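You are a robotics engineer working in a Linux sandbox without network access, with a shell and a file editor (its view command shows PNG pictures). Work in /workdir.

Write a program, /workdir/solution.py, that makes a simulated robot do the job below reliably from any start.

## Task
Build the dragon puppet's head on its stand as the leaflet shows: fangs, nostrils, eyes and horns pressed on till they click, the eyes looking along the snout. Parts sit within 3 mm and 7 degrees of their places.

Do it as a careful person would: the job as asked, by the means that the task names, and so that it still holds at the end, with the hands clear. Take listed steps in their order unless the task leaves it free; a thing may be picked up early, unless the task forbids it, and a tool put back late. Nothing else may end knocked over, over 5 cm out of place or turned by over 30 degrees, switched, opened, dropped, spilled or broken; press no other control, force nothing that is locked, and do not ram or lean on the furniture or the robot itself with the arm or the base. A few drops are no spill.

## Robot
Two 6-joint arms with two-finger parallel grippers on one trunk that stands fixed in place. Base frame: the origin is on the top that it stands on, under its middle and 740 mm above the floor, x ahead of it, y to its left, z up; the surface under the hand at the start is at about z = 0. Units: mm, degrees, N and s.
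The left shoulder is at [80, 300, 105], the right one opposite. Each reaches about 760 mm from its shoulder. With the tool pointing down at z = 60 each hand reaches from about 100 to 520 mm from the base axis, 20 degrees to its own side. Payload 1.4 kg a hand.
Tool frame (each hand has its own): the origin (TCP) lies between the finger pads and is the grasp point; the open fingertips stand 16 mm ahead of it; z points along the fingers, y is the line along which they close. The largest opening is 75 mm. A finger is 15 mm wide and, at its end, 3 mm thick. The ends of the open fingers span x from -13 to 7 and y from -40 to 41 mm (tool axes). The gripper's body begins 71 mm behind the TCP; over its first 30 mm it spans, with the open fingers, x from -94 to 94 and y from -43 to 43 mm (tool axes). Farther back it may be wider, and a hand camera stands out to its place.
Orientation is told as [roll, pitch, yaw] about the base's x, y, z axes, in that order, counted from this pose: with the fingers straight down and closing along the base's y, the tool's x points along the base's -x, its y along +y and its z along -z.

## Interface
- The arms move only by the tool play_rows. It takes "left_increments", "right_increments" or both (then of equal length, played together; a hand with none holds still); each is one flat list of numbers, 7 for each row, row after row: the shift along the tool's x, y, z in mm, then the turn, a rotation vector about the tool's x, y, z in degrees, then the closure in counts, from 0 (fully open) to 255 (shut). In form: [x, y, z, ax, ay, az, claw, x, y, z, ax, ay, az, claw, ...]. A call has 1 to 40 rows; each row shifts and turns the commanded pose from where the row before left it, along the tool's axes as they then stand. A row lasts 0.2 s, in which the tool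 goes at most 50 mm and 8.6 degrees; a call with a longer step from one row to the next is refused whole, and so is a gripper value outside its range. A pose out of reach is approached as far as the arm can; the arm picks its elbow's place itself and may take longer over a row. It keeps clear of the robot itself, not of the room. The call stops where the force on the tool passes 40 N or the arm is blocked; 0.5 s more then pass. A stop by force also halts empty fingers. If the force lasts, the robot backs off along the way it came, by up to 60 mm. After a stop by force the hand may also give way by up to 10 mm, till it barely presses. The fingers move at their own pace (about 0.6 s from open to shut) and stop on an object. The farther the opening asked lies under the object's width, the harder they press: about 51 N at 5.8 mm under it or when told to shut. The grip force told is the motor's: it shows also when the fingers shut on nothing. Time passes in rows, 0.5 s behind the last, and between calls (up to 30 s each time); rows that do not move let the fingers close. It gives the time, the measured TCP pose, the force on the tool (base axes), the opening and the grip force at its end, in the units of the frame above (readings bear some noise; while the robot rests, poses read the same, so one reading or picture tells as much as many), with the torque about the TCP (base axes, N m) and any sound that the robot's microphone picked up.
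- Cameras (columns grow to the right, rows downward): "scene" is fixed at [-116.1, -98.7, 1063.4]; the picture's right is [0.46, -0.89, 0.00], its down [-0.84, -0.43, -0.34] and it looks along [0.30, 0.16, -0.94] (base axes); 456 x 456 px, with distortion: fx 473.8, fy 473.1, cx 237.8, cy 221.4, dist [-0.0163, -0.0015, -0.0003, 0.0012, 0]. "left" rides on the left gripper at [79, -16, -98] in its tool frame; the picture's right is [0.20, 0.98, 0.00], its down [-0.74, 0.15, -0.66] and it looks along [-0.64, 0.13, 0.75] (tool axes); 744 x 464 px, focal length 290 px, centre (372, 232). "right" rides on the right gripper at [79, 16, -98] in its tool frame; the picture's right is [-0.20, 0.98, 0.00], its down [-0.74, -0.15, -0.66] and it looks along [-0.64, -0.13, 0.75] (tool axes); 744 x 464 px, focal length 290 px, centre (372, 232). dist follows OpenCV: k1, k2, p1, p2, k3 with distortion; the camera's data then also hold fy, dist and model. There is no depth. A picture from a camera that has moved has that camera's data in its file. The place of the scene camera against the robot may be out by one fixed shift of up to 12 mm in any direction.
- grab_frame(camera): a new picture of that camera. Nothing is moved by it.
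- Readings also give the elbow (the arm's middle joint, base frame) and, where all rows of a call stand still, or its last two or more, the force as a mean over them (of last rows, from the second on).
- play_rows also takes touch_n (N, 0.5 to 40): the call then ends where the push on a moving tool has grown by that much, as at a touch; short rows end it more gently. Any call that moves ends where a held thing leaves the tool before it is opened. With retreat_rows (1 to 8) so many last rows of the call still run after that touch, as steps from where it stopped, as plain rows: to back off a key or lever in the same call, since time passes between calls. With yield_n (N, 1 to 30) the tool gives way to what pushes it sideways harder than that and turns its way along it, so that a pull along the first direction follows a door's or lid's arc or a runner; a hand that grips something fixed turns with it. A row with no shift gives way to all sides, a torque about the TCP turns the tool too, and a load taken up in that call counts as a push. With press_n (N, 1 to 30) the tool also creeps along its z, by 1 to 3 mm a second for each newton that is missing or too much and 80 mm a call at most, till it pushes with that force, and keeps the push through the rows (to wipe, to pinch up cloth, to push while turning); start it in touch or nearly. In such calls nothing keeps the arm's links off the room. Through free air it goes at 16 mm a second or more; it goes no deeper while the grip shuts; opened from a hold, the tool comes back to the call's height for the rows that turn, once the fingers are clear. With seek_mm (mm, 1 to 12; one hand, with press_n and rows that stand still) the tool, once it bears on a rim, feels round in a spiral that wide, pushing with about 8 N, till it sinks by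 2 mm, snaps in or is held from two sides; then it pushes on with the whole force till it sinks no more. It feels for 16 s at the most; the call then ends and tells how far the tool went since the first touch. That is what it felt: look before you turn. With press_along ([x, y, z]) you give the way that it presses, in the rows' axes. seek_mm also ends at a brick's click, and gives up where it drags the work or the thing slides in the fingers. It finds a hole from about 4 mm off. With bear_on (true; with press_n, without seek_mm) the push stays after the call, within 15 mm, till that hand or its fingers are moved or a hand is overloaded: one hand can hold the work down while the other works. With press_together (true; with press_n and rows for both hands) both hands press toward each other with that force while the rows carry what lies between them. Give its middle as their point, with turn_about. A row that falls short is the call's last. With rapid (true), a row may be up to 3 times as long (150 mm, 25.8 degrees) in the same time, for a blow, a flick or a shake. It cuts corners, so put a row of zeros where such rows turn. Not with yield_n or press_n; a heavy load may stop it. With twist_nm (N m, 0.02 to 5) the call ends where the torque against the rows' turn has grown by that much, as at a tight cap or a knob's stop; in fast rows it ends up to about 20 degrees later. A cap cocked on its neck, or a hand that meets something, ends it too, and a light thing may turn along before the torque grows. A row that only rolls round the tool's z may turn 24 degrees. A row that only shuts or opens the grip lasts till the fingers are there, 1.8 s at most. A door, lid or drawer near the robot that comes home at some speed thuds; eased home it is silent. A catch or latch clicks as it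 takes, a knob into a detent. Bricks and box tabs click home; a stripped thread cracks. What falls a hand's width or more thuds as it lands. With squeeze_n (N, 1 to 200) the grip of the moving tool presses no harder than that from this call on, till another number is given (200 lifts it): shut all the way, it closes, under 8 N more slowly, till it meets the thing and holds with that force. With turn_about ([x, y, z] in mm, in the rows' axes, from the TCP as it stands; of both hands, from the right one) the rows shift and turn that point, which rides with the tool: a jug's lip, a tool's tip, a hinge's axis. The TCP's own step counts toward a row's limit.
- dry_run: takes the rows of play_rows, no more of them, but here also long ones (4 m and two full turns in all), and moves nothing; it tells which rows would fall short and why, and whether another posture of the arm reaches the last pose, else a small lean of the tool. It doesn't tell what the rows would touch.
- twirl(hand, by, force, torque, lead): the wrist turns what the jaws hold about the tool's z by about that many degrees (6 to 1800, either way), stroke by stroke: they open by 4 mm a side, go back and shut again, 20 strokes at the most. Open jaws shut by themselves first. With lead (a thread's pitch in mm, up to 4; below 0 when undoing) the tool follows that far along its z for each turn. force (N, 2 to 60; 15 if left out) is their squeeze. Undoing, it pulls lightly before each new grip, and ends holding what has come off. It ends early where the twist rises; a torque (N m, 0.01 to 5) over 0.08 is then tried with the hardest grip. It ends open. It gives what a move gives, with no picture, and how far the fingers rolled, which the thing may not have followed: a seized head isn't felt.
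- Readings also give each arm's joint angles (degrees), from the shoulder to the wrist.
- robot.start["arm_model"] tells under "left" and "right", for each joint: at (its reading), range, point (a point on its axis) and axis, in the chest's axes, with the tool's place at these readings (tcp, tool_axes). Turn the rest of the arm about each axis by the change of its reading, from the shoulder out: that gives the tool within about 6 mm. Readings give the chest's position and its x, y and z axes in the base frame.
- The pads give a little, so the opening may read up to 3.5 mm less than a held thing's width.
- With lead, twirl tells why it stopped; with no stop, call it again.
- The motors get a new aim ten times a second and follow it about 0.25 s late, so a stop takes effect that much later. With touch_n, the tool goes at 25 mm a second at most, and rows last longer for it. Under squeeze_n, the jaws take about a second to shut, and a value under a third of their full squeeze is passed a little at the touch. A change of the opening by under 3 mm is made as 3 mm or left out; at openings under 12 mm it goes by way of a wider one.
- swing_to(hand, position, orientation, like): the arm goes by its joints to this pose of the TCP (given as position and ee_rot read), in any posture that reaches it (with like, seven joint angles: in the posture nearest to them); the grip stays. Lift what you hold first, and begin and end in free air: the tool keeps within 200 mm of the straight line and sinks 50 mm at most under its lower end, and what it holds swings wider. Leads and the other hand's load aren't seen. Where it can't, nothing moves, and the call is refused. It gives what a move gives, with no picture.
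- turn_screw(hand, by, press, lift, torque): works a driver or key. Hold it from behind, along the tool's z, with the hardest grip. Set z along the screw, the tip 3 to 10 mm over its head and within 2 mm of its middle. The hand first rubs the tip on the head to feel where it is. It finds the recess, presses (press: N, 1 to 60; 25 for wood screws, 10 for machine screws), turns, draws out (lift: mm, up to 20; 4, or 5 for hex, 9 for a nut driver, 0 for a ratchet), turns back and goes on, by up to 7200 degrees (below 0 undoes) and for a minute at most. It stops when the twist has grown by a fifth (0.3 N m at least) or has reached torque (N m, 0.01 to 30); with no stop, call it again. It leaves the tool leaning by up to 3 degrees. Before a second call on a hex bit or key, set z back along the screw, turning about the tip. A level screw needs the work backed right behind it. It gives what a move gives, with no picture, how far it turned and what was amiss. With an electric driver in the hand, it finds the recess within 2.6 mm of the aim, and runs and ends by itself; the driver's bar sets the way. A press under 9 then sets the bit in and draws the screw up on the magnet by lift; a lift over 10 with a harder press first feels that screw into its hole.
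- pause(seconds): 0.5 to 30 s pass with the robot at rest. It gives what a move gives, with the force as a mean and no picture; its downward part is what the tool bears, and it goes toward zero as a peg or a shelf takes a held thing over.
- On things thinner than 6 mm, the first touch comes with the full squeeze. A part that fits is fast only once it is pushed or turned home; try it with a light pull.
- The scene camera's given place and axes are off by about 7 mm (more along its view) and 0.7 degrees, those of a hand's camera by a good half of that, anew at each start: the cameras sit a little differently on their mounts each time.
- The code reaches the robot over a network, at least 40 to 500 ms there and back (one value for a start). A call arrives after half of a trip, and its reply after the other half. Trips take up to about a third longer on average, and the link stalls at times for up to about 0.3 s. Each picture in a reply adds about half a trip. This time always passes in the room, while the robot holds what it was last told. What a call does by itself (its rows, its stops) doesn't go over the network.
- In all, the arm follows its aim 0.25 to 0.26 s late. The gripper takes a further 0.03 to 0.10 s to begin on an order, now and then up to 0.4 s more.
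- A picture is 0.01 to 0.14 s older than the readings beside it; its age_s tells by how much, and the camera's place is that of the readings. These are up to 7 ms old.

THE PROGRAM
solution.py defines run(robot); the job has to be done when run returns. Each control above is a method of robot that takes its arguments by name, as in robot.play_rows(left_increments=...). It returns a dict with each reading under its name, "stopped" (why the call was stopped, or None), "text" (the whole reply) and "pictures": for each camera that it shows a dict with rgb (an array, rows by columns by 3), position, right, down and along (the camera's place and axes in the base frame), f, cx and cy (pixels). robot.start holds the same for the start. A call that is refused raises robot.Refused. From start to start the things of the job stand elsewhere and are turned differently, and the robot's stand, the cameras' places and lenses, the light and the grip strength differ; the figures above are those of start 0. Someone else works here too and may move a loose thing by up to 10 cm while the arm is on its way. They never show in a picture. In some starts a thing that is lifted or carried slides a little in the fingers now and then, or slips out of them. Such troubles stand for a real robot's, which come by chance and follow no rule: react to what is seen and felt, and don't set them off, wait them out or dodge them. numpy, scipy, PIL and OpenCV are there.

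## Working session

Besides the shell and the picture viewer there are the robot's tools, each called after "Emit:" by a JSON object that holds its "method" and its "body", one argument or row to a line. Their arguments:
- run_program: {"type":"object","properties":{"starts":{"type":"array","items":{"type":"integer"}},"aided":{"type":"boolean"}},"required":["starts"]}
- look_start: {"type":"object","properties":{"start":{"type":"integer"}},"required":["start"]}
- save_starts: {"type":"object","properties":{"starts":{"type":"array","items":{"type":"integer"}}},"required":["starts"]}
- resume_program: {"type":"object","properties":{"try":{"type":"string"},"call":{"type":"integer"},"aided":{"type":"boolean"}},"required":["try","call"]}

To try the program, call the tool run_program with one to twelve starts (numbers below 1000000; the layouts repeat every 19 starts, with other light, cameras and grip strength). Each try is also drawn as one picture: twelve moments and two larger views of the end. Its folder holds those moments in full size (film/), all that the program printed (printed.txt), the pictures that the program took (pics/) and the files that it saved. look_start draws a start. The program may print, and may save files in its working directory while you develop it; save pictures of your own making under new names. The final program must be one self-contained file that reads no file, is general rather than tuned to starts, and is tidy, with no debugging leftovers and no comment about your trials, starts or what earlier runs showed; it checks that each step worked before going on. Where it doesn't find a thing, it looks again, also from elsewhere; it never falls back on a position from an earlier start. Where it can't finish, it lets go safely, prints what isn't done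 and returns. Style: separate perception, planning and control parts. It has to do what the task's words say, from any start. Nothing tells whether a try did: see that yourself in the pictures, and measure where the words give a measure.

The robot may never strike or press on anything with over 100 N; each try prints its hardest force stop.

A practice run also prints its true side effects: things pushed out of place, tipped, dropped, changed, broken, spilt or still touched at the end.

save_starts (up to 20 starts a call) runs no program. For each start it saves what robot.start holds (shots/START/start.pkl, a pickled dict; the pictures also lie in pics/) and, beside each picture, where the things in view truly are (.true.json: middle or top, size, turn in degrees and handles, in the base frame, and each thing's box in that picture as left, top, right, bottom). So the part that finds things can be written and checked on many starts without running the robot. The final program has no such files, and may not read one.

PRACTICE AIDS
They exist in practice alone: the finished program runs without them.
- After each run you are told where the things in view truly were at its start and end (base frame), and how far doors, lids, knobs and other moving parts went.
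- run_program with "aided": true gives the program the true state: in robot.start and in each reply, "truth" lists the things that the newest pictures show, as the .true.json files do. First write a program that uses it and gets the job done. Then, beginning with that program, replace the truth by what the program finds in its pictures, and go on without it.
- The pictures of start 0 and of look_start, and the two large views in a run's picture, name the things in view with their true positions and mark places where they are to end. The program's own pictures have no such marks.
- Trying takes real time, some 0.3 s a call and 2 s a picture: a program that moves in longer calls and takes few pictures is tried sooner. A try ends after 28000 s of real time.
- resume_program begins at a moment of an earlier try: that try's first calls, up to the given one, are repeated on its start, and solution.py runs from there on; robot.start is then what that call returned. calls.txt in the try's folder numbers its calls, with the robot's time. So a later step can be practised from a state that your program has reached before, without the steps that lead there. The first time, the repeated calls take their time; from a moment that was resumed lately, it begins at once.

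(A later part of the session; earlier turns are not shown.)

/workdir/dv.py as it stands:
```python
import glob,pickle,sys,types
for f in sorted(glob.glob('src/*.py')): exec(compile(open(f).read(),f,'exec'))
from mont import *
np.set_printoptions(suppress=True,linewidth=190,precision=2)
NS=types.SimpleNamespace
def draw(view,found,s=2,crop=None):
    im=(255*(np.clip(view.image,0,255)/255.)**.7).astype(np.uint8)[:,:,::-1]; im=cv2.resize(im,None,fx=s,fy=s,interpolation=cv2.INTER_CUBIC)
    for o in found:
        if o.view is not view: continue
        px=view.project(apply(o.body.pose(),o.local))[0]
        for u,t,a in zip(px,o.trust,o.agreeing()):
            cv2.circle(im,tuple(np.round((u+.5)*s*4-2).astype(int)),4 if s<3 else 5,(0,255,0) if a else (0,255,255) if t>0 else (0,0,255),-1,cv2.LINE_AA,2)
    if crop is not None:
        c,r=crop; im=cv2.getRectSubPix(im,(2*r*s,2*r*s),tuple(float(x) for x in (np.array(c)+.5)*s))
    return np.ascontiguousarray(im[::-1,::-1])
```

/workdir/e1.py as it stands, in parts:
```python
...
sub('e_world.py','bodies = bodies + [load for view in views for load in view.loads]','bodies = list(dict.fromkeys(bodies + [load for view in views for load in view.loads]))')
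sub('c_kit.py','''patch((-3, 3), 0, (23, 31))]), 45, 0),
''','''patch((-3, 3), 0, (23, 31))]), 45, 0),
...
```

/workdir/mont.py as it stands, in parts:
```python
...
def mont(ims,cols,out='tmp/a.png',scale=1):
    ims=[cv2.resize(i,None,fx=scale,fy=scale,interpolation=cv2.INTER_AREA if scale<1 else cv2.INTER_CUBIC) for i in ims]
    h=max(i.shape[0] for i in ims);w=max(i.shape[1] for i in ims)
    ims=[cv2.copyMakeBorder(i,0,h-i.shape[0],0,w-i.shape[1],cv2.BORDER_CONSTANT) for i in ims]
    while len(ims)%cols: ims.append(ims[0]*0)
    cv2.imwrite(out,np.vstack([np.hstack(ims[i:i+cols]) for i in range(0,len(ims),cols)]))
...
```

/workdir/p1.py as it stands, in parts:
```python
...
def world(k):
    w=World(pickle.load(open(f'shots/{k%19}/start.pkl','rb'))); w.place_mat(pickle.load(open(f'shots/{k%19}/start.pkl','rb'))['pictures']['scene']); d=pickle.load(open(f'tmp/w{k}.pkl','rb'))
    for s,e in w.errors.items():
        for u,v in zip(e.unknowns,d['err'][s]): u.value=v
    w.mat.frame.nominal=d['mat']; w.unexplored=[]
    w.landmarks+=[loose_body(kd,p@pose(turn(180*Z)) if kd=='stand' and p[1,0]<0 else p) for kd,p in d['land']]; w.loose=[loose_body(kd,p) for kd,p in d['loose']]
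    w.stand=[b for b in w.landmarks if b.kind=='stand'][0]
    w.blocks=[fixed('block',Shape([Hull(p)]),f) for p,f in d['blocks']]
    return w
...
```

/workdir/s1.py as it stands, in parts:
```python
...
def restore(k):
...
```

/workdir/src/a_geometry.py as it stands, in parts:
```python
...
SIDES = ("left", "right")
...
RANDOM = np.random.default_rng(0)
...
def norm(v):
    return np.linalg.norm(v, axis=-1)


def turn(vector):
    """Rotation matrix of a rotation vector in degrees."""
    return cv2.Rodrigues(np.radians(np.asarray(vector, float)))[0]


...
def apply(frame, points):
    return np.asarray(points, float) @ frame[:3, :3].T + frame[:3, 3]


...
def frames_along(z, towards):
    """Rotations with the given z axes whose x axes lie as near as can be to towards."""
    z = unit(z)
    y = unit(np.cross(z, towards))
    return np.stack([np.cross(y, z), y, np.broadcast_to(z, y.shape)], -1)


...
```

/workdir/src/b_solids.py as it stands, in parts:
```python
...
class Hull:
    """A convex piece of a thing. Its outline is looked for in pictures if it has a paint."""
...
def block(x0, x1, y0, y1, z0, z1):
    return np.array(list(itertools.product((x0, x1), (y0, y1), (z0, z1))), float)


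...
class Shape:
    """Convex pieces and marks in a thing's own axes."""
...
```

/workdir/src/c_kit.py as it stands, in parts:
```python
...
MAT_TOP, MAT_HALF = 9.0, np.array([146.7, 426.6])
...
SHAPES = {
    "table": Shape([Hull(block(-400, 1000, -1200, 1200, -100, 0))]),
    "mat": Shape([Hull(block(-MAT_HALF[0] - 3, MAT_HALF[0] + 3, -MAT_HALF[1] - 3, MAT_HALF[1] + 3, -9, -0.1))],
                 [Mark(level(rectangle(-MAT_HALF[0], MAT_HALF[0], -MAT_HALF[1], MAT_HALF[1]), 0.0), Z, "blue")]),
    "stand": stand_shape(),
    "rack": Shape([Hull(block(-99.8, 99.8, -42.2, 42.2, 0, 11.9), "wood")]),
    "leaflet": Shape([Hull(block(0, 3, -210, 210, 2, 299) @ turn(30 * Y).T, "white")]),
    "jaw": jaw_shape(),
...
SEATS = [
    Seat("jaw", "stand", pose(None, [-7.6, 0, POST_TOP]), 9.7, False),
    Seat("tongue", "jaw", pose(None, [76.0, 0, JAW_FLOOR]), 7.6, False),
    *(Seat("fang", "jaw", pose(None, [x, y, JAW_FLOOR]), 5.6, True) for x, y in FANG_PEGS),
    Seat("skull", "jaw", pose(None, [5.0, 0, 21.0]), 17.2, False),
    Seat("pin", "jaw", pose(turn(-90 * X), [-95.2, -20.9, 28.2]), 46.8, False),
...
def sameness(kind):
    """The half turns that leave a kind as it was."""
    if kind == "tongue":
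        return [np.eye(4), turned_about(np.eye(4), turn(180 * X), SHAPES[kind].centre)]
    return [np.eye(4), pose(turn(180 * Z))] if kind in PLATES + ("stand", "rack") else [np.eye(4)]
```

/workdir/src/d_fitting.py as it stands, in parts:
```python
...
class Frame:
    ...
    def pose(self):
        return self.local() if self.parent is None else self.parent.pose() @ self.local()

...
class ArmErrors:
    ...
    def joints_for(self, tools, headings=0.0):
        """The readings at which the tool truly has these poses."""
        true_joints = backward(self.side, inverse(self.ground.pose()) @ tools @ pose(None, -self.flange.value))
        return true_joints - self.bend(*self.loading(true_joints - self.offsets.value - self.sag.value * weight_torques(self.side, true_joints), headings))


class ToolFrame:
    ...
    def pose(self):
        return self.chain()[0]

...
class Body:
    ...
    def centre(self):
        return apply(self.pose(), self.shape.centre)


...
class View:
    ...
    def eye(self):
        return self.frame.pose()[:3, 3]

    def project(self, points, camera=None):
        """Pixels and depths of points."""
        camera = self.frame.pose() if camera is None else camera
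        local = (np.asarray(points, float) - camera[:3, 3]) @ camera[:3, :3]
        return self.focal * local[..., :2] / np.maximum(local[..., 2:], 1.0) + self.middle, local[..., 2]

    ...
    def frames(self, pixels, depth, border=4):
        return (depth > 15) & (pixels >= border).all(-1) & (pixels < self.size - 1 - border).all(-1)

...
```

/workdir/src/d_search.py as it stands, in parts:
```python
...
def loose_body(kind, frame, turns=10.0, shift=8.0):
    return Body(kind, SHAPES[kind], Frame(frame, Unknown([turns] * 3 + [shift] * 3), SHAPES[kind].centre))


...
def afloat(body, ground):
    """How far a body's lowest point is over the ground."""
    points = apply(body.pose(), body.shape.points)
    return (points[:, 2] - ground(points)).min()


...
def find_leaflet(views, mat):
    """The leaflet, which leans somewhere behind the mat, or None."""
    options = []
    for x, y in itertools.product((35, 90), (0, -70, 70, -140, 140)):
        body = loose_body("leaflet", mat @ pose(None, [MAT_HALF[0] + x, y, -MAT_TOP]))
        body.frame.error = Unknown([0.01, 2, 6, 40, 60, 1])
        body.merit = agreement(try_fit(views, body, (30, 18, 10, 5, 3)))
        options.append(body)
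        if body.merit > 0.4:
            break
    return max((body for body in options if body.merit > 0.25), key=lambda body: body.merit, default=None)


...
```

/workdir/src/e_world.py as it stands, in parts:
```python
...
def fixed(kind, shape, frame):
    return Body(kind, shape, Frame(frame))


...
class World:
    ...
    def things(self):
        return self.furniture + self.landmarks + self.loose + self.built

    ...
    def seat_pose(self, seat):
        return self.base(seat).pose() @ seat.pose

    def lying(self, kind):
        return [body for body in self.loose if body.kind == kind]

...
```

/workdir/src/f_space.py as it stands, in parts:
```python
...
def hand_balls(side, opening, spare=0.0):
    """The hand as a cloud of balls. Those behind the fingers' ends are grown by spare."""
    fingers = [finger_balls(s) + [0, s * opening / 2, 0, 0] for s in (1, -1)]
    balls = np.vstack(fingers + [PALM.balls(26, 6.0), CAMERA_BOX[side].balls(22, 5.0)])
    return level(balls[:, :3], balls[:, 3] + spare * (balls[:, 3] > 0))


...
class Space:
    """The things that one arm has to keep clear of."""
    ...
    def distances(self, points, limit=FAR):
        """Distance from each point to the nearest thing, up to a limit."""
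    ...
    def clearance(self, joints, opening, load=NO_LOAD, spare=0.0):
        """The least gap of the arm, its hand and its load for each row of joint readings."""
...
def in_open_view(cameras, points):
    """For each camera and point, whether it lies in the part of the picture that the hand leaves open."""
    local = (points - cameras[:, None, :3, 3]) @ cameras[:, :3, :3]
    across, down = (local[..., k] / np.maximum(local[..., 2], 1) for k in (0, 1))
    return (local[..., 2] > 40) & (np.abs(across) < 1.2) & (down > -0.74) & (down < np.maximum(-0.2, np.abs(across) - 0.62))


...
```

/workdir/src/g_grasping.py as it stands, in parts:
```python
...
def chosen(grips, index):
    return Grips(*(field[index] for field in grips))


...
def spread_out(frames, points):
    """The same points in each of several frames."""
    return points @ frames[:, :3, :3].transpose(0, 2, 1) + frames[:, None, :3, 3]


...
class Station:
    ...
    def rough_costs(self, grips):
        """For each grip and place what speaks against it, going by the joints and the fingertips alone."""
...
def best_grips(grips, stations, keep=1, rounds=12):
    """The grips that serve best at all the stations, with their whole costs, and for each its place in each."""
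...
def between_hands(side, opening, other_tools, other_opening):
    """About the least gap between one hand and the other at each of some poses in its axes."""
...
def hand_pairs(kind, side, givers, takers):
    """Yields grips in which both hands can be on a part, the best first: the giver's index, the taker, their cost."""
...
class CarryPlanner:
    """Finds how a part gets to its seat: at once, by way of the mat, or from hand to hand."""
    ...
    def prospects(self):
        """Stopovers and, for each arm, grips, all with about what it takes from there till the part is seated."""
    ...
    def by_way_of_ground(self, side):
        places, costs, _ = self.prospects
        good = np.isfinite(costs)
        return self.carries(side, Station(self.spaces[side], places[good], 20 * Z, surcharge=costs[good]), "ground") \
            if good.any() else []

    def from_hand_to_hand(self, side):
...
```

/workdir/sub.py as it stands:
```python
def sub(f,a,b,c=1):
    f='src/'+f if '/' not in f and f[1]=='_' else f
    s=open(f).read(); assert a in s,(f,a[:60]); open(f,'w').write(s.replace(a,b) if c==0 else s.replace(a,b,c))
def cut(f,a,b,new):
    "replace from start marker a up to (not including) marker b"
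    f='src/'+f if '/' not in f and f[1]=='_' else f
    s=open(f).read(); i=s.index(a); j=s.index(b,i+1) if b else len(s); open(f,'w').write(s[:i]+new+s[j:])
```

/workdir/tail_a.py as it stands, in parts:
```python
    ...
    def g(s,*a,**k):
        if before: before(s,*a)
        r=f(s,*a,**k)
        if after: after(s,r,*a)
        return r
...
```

```bash
cd /workdir && cat > p3.py <<'EOF'
from p1 import *
def diag(k,kind,xy):
    w=world(k); b=min(w.lying(kind),key=lambda b:norm(b.centre()[:2]-xy)); seat=next(s for s in SEATS if s.kind==kind)
    for s in SEATS:
        if s is seat: break
        o=next((o for o in w.loose if o.kind==s.kind),None)
        if o: w.loose.remove(o)
        w.built.append(fixed(s.kind,SHAPES[s.kind],w.seat_pose(s)))
    p=CarryPlanner(w,seat,b); print(k,kind,b.centre().round(),'axis',b.pose()[:3,2].round(2),'afloat',round(afloat(b,w.ground),1),'near',[(o.kind,round(Space(None,[o]).distances(apply(b.pose(),b.shape.points)).min(),1)) for o in w.things()+w.blocks if o is not b and Space(None,[o]).distances(apply(b.pose(),b.shape.points)).min()<25])
    for side in SIDES:
        st=p.picking[side][0]; r=st.rough_costs(p.grips); g,_=best_grips(p.grips,[st],50)
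        print('  ',side,'rough',np.isfinite(r).any(1).sum(),'/',len(r),'exact',len(g.costs),g.costs[:1].round(1),'prospect grips',len(p.prospects[2][side].costs),'places',np.isfinite(p.prospects[1]).sum(),'/',len(p.prospects[1]),'ground',len(p.by_way_of_ground(side)),'hand',len(p.from_hand_to_hand(side)))
    return w,p,b
if __name__=='__main__':
  for a in [(1,'fang',(229,193)),(2,'fang',(181,443)),(2,'crest',(406,-42)),(2,'horn',(379,-153)),(3,'fang',(281,298)),(3,'fang',(255,16)),(3,'nostril',(132,-242)),(5,'skull',(513,312)),(10,'fang',(517,254)),(10,'fang',(189,271)),(10,'pin',(281,-141)),(16,'crest',(423,-55)),(17,'nostril',(200,-104))]: diag(*a)
EOF
export OMP_NUM_THREADS=1 OPENBLAS_NUM_THREADS=1; time python3 p3.py
```

```text
1 fang [229. 193.  16.] axis [-0.95  0.31  0.03] afloat 0.5 near [('table', np.float64(9.5)), ('mat', np.float64(0.6))]
   left rough 85 / 2060 exact 49 [0.2] prospect grips 126 places 1876 / 1876 ground 1 hand 0
   right rough 8 / 2060 exact 7 [1.7] prospect grips 113 places 1876 / 1876 ground 1 hand 0
2 fang [181. 443.   7.] axis [-0.5   0.86 -0.07] afloat 0.9 near [('table', np.float64(0.9)), ('mat', np.float64(1.7))]
   left rough 0 / 2060 exact 0 [] prospect grips 151 places 1876 / 1876 ground 0 hand 0
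   right rough 0 / 2060 exact 0 [] prospect grips 100 places 1876 / 1876 ground 0 hand 0
2 crest [406. -42.  30.] axis [-0.01  0.01  1.  ] afloat -8.7 near [('table', np.float64(12.2)), ('mat', np.float64(3.3)), ('rack', np.float64(-2.8))]
   left rough 530 / 11122 exact 50 [1.4] prospect grips 400 places 0 / 240 ground 0 hand 0
   right rough 607 / 11122 exact 50 [0.1] prospect grips 0 places 0 / 240 ground 0 hand 0
2 horn [ 379. -153.   16.] axis [-0.21 -0.97 -0.12] afloat 0.7 near [('table', np.float64(9.7)), ('mat', np.float64(0.8)), ('rack', np.float64(1.5))]
   left rough 0 / 2070 exact 0 [] prospect grips 172 places 1680 / 1876 ground 0 hand 0
   right rough 0 / 2070 exact 0 [] prospect grips 78 places 1680 / 1876 ground 0 hand 0
3 fang [281. 298.  16.] axis [-0.92  0.39  0.03] afloat 0.6 near [('table', np.float64(9.6)), ('mat', np.float64(0.7))]
   left rough 25 / 2060 exact 15 [0.4] prospect grips 140 places 1876 / 1876 ground 1 hand 0
   right rough 0 / 2060 exact 0 [] prospect grips 108 places 1876 / 1876 ground 0 hand 0
3 fang [255.  16.  16.] axis [0.69 0.72 0.  ] afloat 0.6 near [('table', np.float64(9.6)), ('mat', np.float64(0.7)), ('block', np.float64(7.0)), ('block', np.float64(16.5))]
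   left rough 6 / 2060 exact 0 [] prospect grips 149 places 1876 / 1876 ground 0 hand 0
   right rough 5 / 2060 exact 0 [] prospect grips 119 places 1876 / 1876 ground 0 hand 0
3 nostril [ 132. -242.    6.] axis [-0.   -0.01  1.  ] afloat 0.4 near [('table', np.float64(0.4))]
   left rough 24 / 2035 exact 3 [3.] prospect grips 230 places 1876 / 1876 ground 1 hand 0
   right rough 224 / 2035 exact 0 [] prospect grips 153 places 1876 / 1876 ground 0 hand 0
5 skull [513. 312.  33.] axis [ 0.96  0.02 -0.27] afloat 0.0 near [('table', np.float64(0.4)), ('mat', np.float64(0.1)), ('leaflet', np.float64(-4.8)), ('block', np.float64(2.1)), ('block', np.float64(20.5))]
   left rough 0 / 5464 exact 0 [] prospect grips 749 places 120 / 120 ground 0 hand 0
   right rough 0 / 5464 exact 0 [] prospect grips 774 places 120 / 120 ground 0 hand 0
10 fang [517. 254.   7.] axis [ 0.28 -0.96  0.05] afloat 0.7 near [('table', np.float64(0.7)), ('mat', np.float64(5.9))]
   left rough 0 / 2060 exact 0 [] prospect grips 134 places 1862 / 1876 ground 0 hand 0
   right rough 0 / 2060 exact 0 [] prospect grips 128 places 1862 / 1876 ground 0 hand 0
10 fang [189. 271.   7.] axis [-0.86 -0.5  -0.01] afloat 0.8 near [('table', np.float64(0.8)), ('mat', np.float64(3.4))]
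   left rough 34 / 2060 exact 0 [] prospect grips 147 places 1876 / 1876 ground 0 hand 0
   right rough 0 / 2060 exact 0 [] prospect grips 138 places 1876 / 1876 ground 0 hand 0
10 pin [ 281. -141.   16.] axis [-0.97 -0.21  0.11] afloat 0.9 near [('table', np.float64(9.9)), ('mat', np.float64(1.0)), ('block', np.float64(-0.2)), ('block', np.float64(6.9))]
   left rough 0 / 3407 exact 0 [] prospect grips 314 places 588 / 588 ground 0 hand 0
   right rough 0 / 3407 exact 0 [] prospect grips 311 places 588 / 588 ground 0 hand 0
16 crest [423. -55.  30.] axis [-0.01 -0.    1.  ] afloat -8.7 near [('table', np.float64(12.2)), ('mat', np.float64(3.3)), ('rack', np.float64(-2.2)), ('nostril', np.float64(18.7))]
   left rough 516 / 11122 exact 50 [1.5] prospect grips 400 places 0 / 240 ground 0 hand 0
   right rough 702 / 11122 exact 50 [0.1] prospect grips 0 places 0 / 240 ground 0 hand 0
17 nostril [ 200. -104.    9.] axis [-0.58  0.81  0.04] afloat 0.6 near [('table', np.float64(0.6)), ('mat', np.float64(0.3))]
   left rough 0 / 2035 exact 0 [] prospect grips 246 places 1876 / 1876 ground 0 hand 0
   right rough 0 / 2035 exact 0 [] prospect grips 170 places 1876 / 1876 ground 0 hand 0
real	0m51.132s
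user	0m45.504s
sys	0m3.007s
```

```bash
cd /workdir && cat s1.py | head -30; cat mont.py; ls runs | tr '\n' ' '
```

```text
from dv import *
import json
def load(k):
    st,sc,sh=pickle.load(open(sorted(glob.glob(f'runs/*_start{k}/survey.pkl'))[-1],'rb'))
    w=World(st); w.place_mat(st['pictures']['scene'])
    vs=[w.hand_view(r['pictures'][s],NS(**a[s]),NS(**a[OTHER[s]])) for r,s,a in sh]
    return w,vs
def truths(k):
    out={}
    for f in glob.glob(f'shots/{k%19}/pics/*.true.json'):
        for t in json.load(open(f))['things']: out[tuple(t['centre'])]=(t['name'].split()[-1],t)
    return list(out.values())
if __name__=='__main__':
  for k in map(int,sys.argv[1:]):
    w,vs=load(k); t=time.time(); w.take_in(vs); m=w.mat.pose(); off=m[:3,3]-[350,[t for n,t in truths(k) if n=="crest"][0]["centre"][1]+240,9]
    T=truths(k); s=''
    for b in w.loose:
        c=[(norm(b.centre()-off-t_['centre']),t_) for n,t_ in T if n==b.kind]; d,tt=min(c,key=lambda o:o[0]) if c else (99,None)
        tilt=angle_between(b.pose()[:3,2],Z)
        s+=f" {b.kind[:3]}{b.merit*100:.0f}"+(f"[{(b.centre()-off).round()}]" if d>12 else f"(d{d:.0f})" if d>3.5 else '')+(f"(tilt {tilt:.0f}/{tt['tilt']})" if d<12 and abs(tilt-tt['tilt'])>7 and b.kind!='pin' else '')
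    print(k,f'{time.time()-t:.0f}s',len(w.loose),[f'{b.kind[:2]}{b.merit:.2f}' for b in w.landmarks[1:]],s,'MISSING',[(kd,n-sum(b.kind==kd for b in w.loose)) for kd,n in COUNTS.items() if sum(b.kind==kd for b in w.loose)<n])
    print('    blocks',*[f'{(b.pose()[:3,3]-m[:3,3])[:2].round()}{(b.shape.high-b.shape.low).round()}' for b in w.blocks])
    for v in vs: v.image=None
    pickle.dump(dict(off=off,err={s:[u.value for u in e.unknowns] for s,e in w.errors.items()},mat=m,land=[(b.kind,b.pose()) for b in w.landmarks[1:]],loose=[(b.kind,b.pose()) for b in w.loose],blocks=[(b.shape.points,b.pose()) for b in w.blocks]),open(f'tmp/w{k}.pkl','wb'))
def restore(k):
    w,vs=load(k); d=pickle.load(open(f'tmp/w{k}.pkl','rb'))
    for s,e in w.errors.items():
        for u,v in zip(e.unknowns,d['err'][s]): u.value=v
    w.mat.frame.nominal=d['mat']; w.balance(vs)
    w.landmarks+=[loose_body(kd,p) for kd,p in d['land']]; w.loose=[loose_body(kd,p) for kd,p in d['loose']]; w.stand=[b for b in w.landmarks if b.kind=='stand'][0]
import sys,pickle,cv2,numpy as np
def mont(ims,cols,out='tmp/a.png',scale=1):
    ims=[cv2.resize(i,None,fx=scale,fy=scale,interpolation=cv2.INTER_AREA if scale<1 else cv2.INTER_CUBIC) for i in ims]
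    h=max(i.shape[0] for i in ims);w=max(i.shape[1] for i in ims)
    ims=[cv2.copyMakeBorder(i,0,h-i.shape[0],0,w-i.shape[1],cv2.BORDER_CONSTANT) for i in ims]
    while len(ims)%cols: ims.append(ims[0]*0)
    cv2.imwrite(out,np.vstack([np.hstack(ims[i:i+cols]) for i in range(0,len(ims),cols)]))
def up(rgb,g=1.0,label=None):
    im=np.ascontiguousarray(rgb[::-1,::-1,::-1])
    if g!=1: im=(255*(im/255.)**g).astype(np.uint8)
    if label is not None: cv2.putText(im,str(label),(5,25),0,0.8,(255,255,255),2)
    return im
def scat(x,y,c=None,title='',w=250,h=170,ylim=None):
    im=np.full((h,w,3),255,np.uint8); x=np.array(x,float);y=np.array(y,float)
    x0,x1=x.min()-1e-6,x.max()+1e-6; y0,y1=ylim or (y.min()-1e-6,y.max()+1e-6)
    for i in range(len(x)):
        cv2.circle(im,(int(10+(w-20)*(x[i]-x0)/(x1-x0)),int(h-18-(h-36)*(y[i]-y0)/(y1-y0))),2,(0,0,200) if c is not None and c[i]>0 else (200,0,0),-1)
    cv2.putText(im,f'{title} y {y0:.2f}..{y1:.2f}',(3,12),0,.4,(0,0,0));cv2.putText(im,f'{x0:.2f}..{x1:.2f}',(80,h-4),0,.4,(0,0,0));cv2.rectangle(im,(0,0),(w-1,h-1),(0,0,0))
    return im
002_start1 003_start0 004_start0 005_start0 006_start0 007_start0 008_start0 009_start1 009_start15 009_start17 009_start2 009_start5 009_start9 010_start0 010_start10 010_start12 010_start13 010_start15 010_start16 010_start2 010_start3 010_start4 010_start6 010_start7 010_start8 011_start12 012_start0 013_start0 014_start0 015_start0 016_start0 017_start0 018_start0 019_start0 020_start0 021_start0 022_start0 023_start0 024_start0 
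```

```bash
cd /workdir && cat > p4.py <<'EOF'
from s1 import *
ims=[]
for k,p in [(2,(181,443,7)),(2,(379,-153,16)),(3,(255,16,16)),(5,(513,312,33)),(10,(517,254,7)),(10,(189,271,7)),(10,(281,-141,16)),(17,(200,-104,9))]:
    r=restore(k); w,vs=r[:2]; p=np.array(p,float)
    c=[]
    for v in vs:
        px,d=v.project(p)
        if v.frames(px,d,30) and in_open_view(v.frame.pose()[None],p[None])[0,0]: c.append((d,v,px))
    c.sort(key=lambda o:o[0])
    for d,v,px in c[:2]:
        rad=int(290/d*(150 if k==5 else 55)); im=cv2.getRectSubPix((255*(np.clip(v.image,0,255)/255.)**.7).astype(np.uint8)[:,:,::-1],(2*rad,2*rad),tuple(map(float,px)))
        im=np.ascontiguousarray(cv2.resize(im,(300,300),interpolation=cv2.INTER_CUBIC)[::-1,::-1]); cv2.putText(im,f'{k} {p[:2]}',(3,14),0,.5,(255,255,255),1); ims.append(im)
mont(ims,4)
EOF
tail -4 s1.py; python3 p4.py
```

```text
    w.mat.frame.nominal=d['mat']; w.balance(vs)
    w.landmarks+=[loose_body(kd,p) for kd,p in d['land']]; w.loose=[loose_body(kd,p) for kd,p in d['loose']]; w.stand=[b for b in w.landmarks if b.kind=='stand'][0]
    w.witnesses(vs); adjust(vs,w.landmarks[:1]+w.loose,[v.tool.play for v in vs],(4,2.5))
    return w,vs,d['off']
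```

View /workdir/tmp/a.png

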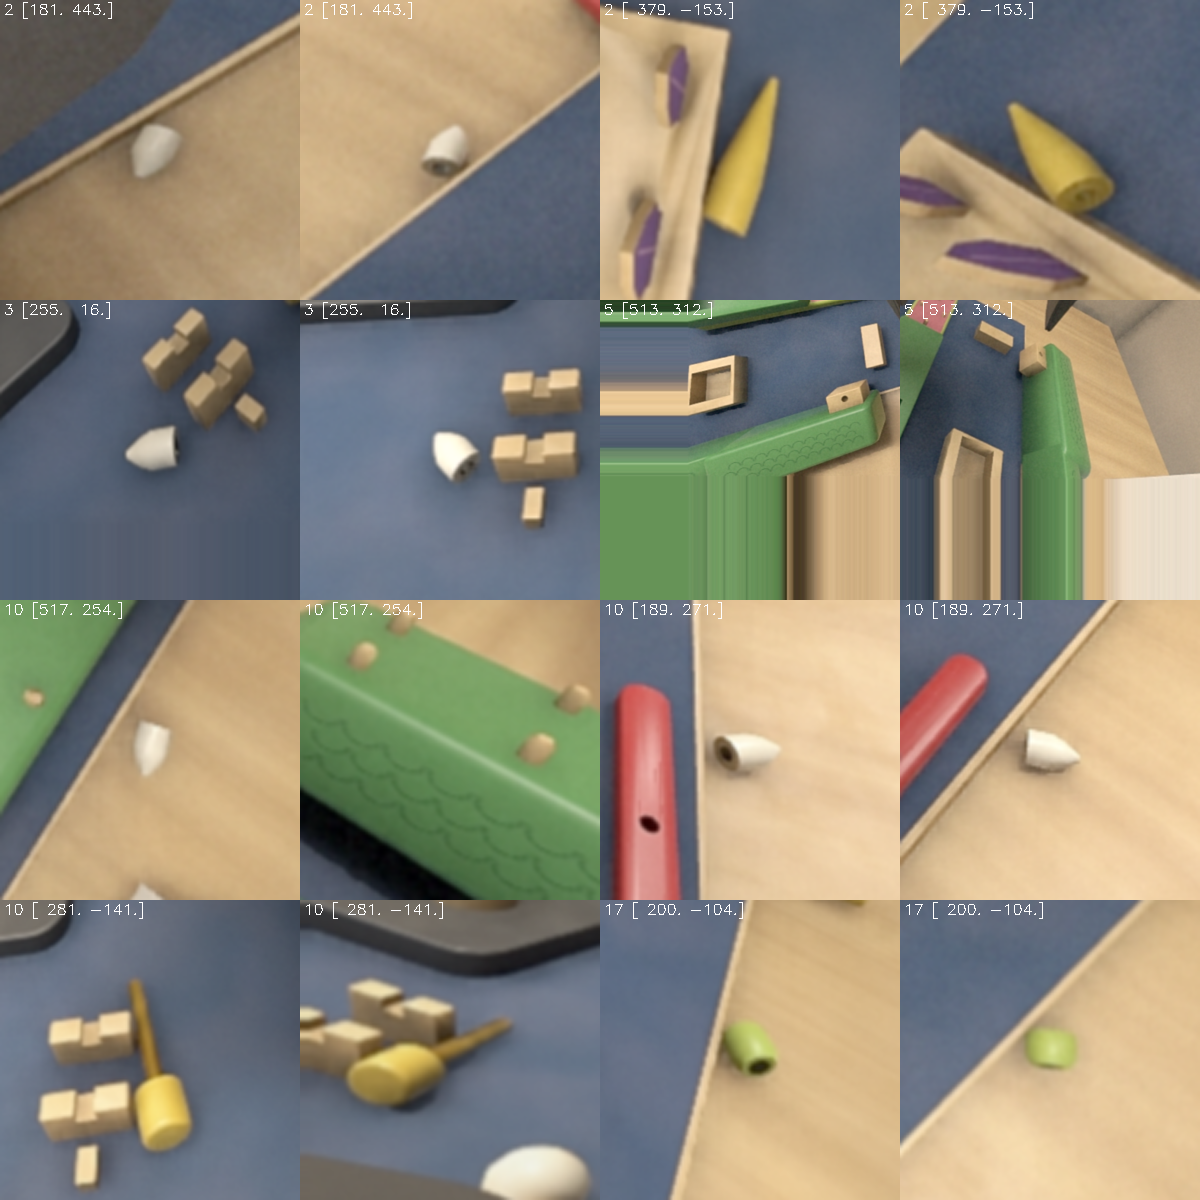

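```bash
cd /workdir
python3 - <<'EOF'
from sub import *
sub('c_kit.py','''"leaflet": Shape([Hull(block(0, 3, -210, 210, 2, 299) @ turn(30 * Y).T, "white")]),''','''"leaflet": Shape([Hull(block(0, 3, -210, 210, 2, 299), "white"), Hull(block(3, 40, -190, 190, 20, 280))]),''')
sub('d_search.py','mat @ pose(None, [MAT_HALF[0] + x, y, -MAT_TOP]))','mat @ pose(turn(30 * Y), [MAT_HALF[0] + x, y, -MAT_TOP]))')
sub('./p1.py',"w.landmarks+=[loose_body(kd,p@pose(turn(180*Z)) if kd=='stand' and p[1,0]<0 else p)","w.landmarks+=[loose_body(kd,p@pose(turn(180*Z)) if kd=='stand' and p[1,0]<0 else p@pose(turn(30*Y)) if kd=='leaflet' and p[2,2]>.95 else p)")
EOF
cat > p5.py <<'EOF'
from p3 import *
diag(5,'skull',(513,312))
w,p,b=diag(2,'crest',(406,-42))
side='right'
givers,starts=best_grips(p.grips,p.picking[side],250); takers=p.prospects[2]['left']
print(len(givers.costs),len(takers.costs))
for nm,g in (('giver',givers),('taker',takers)):
    tip=apply(np.eye(4),spread_out(g.tools,np.array([[0,0,9.]]))[:,0]); ang=np.degrees(np.arctan2(g.tools[:,0,2],-g.tools[:,2,2]))
    print(nm,'x',np.percentile(tip[:,0],[0,10,50,90,100]).round(),'z',np.percentile(tip[:,2],[0,10,50,90,100]).round(),'|ang|',np.percentile(abs(ang),[0,10,50,90,100]).round(),'w',np.unique(g.widths))
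t=time.time(); prs=list(itertools.islice(hand_pairs('crest',side,givers,takers),25)); print(len(prs),time.time()-t)
EOF
export OMP_NUM_THREADS=1 OPENBLAS_NUM_THREADS=1; time python3 p5.py
```

```text
5 skull [513. 312.  33.] axis [ 0.96  0.02 -0.27] afloat 0.0 near [('table', np.float64(0.4)), ('mat', np.float64(0.1)), ('leaflet', np.float64(-0.0)), ('block', np.float64(2.1)), ('block', np.float64(20.5))]
   left rough 0 / 5603 exact 0 [] prospect grips 713 places 120 / 120 ground 0 hand 0
   right rough 0 / 5603 exact 0 [] prospect grips 732 places 120 / 120 ground 0 hand 0
2 crest [406. -42.  30.] axis [-0.01  0.01  1.  ] afloat -8.7 near [('table', np.float64(12.2)), ('mat', np.float64(3.3)), ('rack', np.float64(-2.8))]
   left rough 526 / 11183 exact 50 [1.5] prospect grips 400 places 0 / 240 ground 0 hand 0
   right rough 635 / 11183 exact 50 [0.1] prospect grips 0 places 0 / 240 ground 0 hand 0
250 400
giver x [-26. -11.   0.  12.  25.] z [17. 18. 20. 23. 27.] |ang| [ 0.  0. 12. 31. 41.] w [ 4. 56.]
taker x [-27. -13.  -0.  13.  28.] z [17. 18. 19. 23. 27.] |ang| [ 0.  3. 16. 31. 42.] w [4.]
0 0.2923901081085205
real	0m8.514s
user	0m7.370s
sys	0m0.706s
```

```bash
cd /workdir && cat > p5.py <<'EOF'
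from p3 import *
w,p,b=diag(2,'crest',(406,-42)); print(b.pose().round(2))
def show(nm,g):
    tip=spread_out(g.tools,np.array([[0,0,9.]]))[:,0]; s=np.sign(g.tools[:,0,0]*1.0); ang=np.degrees(np.arctan2(g.tools[:,0,2]*s,-g.tools[:,2,2]))
    print(nm,len(g.costs),'x',np.percentile(tip[:,0]*s,[0,10,50,90,100]).round(),'z',np.percentile(tip[:,2],[0,10,50,90,100]).round(),'ang',np.percentile(ang,[0,10,50,90,100]).round(),'w',np.unique(g.widths,return_counts=True))
for side in SIDES:
    show('pick '+side,best_grips(p.grips,p.picking[side],800,30)[0])
show('seat left',best_grips(p.grips,[p.seating['left']],800,30)[0])
w,p,b=diag(5,'skull',(513,312)); print(b.pose().round(2)); print([x.pose().round(2) for x in w.landmarks if x.kind=='leaflet'])
EOF
export OMP_NUM_THREADS=1 OPENBLAS_NUM_THREADS=1; time python3 p5.py
```

```text
2 crest [406. -42.  30.] axis [-0.01  0.01  1.  ] afloat -8.7 near [('table', np.float64(12.2)), ('mat', np.float64(3.3)), ('rack', np.float64(-2.8))]
   left rough 492 / 11140 exact 50 [1.5] prospect grips 400 places 0 / 240 ground 0 hand 0
   right rough 607 / 11140 exact 50 [0.1] prospect grips 0 places 0 / 240 ground 0 hand 0
[[ -0.01  -1.    -0.01 406.62]
 [  1.    -0.01   0.01 -41.85]
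 [ -0.01  -0.01   1.    12.37]
 [  0.     0.     0.     1.  ]]
pick left 118 x [0. 0. 0. 0. 0.] z [18. 19. 20. 21. 24.] ang [0. 0. 0. 0. 0.] w (array([56.]), array([118]))
pick right 443 x [-27. -11.   0.  18.  30.] z [17. 18. 20. 23. 29.] ang [-42. -30.  -8.   0.  21.] w (array([ 4., 56.]), array([319, 124]))
seat left 572 x [-26. -13.   2.  16.  29.] z [17. 18. 19. 23. 29.] ang [-37. -19.   8.  29.  41.] w (array([4.]), array([572]))
5 skull [513. 312.  33.] axis [ 0.96  0.02 -0.27] afloat 0.0 near [('table', np.float64(0.4)), ('mat', np.float64(0.1)), ('leaflet', np.float64(-0.0)), ('block', np.float64(2.1)), ('block', np.float64(20.5))]
   left rough 0 / 5535 exact 0 [] prospect grips 687 places 120 / 120 ground 0 hand 0
   right rough 0 / 5535 exact 0 [] prospect grips 721 places 120 / 120 ground 0 hand 0
[[  0.02  -0.27   0.96 482.12]
 [ -1.     0.01   0.02 311.23]
 [ -0.01  -0.96  -0.27  41.72]
 [  0.     0.     0.     1.  ]]
[array([[  0.86,   0.01,   0.51, 528.19],
       [ -0.01,   1.  ,  -0.  ,  88.65],
       [ -0.51,  -0.  ,   0.86,   4.4 ],
       [  0.  ,   0.  ,   0.  ,   1.  ]])]
real	0m9.785s
user	0m8.423s
sys	0m0.850s
```

```bash
cd /workdir && cat > p5.py <<'EOF'
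from p3 import *
w,p,b=diag(2,'crest',(406,-42))
e=w.errors['left']
print([(x.kind,x.centre().round()) for x in w.things() if x.kind in('rack','frill','ear','skull','jaw','stand')])
for lean in (0,15):
  for dy in (0,-15):
    R=turn(-lean*X)@frames_along(-Z,-Y); tool=pose(R,np.array([406,-42+dy,33])-R@[0,0,9])
    j=e.joints_for(tool); print(lean,dy,j.round(),[(x.kind,round(Space(e,[x]).clearance(j,13.,spare=3)[0],1)) for x in p.spaces['left'].bodies if Space(e,[x]).clearance(j,13.,spare=3)[0]<8])
EOF
export OMP_NUM_THREADS=1 OPENBLAS_NUM_THREADS=1; time python3 p5.py
```

```text
2 crest [406. -42.  30.] axis [-0.01  0.01  1.  ] afloat -8.7 near [('table', np.float64(12.2)), ('mat', np.float64(3.3)), ('rack', np.float64(-2.8))]
   left rough 492 / 11140 exact 50 [1.5] prospect grips 400 places 0 / 240 ground 0 hand 0
   right rough 607 / 11140 exact 50 [0.1] prospect grips 0 places 0 / 240 ground 0 hand 0
[('stand', array([364., 198.,  42.])), ('rack', array([435., -92.,  15.])), ('frill', array([462., -91.,  46.])), ('ear', array([ 407., -117.,   36.])), ('ear', array([ 408., -167.,   37.])), ('jaw', array([364., 190.,  84.])), ('skull', array([364., 195., 118.]))]
0 0 [ 41.  44.  61.  73.  90. 131.] [('rack', np.float64(4.6))]
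0 -15 [ 43.  47.  56.  75.  90. 132.] [('rack', np.float64(4.7))]
15 0 [ 37.  35.  81.  53.  77. 127.] [('rack', np.float64(3.7)), ('jaw', np.float64(-9.3)), ('skull', np.float64(-16.0))]
15 -15 [ 38.  37.  78.  54.  78. 129.] [('rack', np.float64(3.8)), ('jaw', np.float64(3.7)), ('skull', np.float64(-4.3))]
real	0m3.844s
user	0m3.428s
sys	0m0.343s
```

```bash
cd /workdir && cat > p5.py <<'EOF'
from p3 import *
w,p,b=diag(2,'crest',(406,-42))
kind='crest'; side='right'
givers=best_grips(p.grips,p.picking[side],800,30)[0]; takers=best_grips(p.grips,[p.seating['left']],800,30)[0]
first, second = (RANDOM.integers(len(grips.costs), size=400000) for grips in (givers, takers))
tk=chosen(takers,second); tk=tk._replace(tools=RANDOM.choice(np.array(sameness(kind)),len(second))@tk.tools)
rel=np.linalg.inv(givers.tools)[first]@tk.tools
tips = norm(rel[:, :3, 3] + 8 * rel[:, :3, 2] - 8 * Z)
ok=np.nonzero((givers.widths[first]==4)&(rel[:,2,2]<.6)&(tips>12))[0][:6000]; print(len(ok)); t=time.time()
g=np.concatenate([between_hands(side,4.,rel[c],13.) for c in np.array_split(ok,30)]); print(time.time()-t,np.sort(g)[::-1][[0,3,10,30,100,300]])
for i in ok[np.argsort(-g)[:8]]:
    print(round(math.degrees(math.acos(rel[i,2,2]))),round(tips[i]),'xx',rel[i,0,0].round(2),rel[i,:3,3].round(),round(givers.costs[first[i]],1),round(tk.costs[i],1))
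print(len(hand_balls('left',10)))
EOF
export OMP_NUM_THREADS=1 OPENBLAS_NUM_THREADS=1; time python3 p5.py
```

```text
2 crest [406. -42.  30.] axis [-0.01  0.01  1.  ] afloat -8.7 near [('table', np.float64(12.2)), ('mat', np.float64(3.3)), ('rack', np.float64(-2.8))]
   left rough 492 / 11140 exact 50 [1.5] prospect grips 400 places 0 / 240 ground 0 hand 0
   right rough 607 / 11140 exact 50 [0.1] prospect grips 0 places 0 / 240 ground 0 hand 0
6000
1.9041612148284912 [ -2.69  -6.94 -11.67 -14.48 -16.97 -19.98]
83 18 xx 0.12 [-22.   0.  19.] 4.1 1.7
82 21 xx 0.15 [-24.   0.  21.] 4.1 1.9
81 17 xx 0.16 [-21.   0.  17.] 4.1 1.4
80 17 xx 0.17 [-23.   0.  14.] 4.1 0.9
80 17 xx 0.17 [-23.   0.  14.] 4.1 0.9
80 17 xx 0.17 [-23.   0.  14.] 4.1 0.9
81 15 xx 0.16 [-19.   0.  18.] 4.1 2.4
76 22 xx 0.24 [-27.  -0.  17.] 4.1 1.5
357
real	0m7.227s
user	0m6.600s
sys	0m0.444s
```

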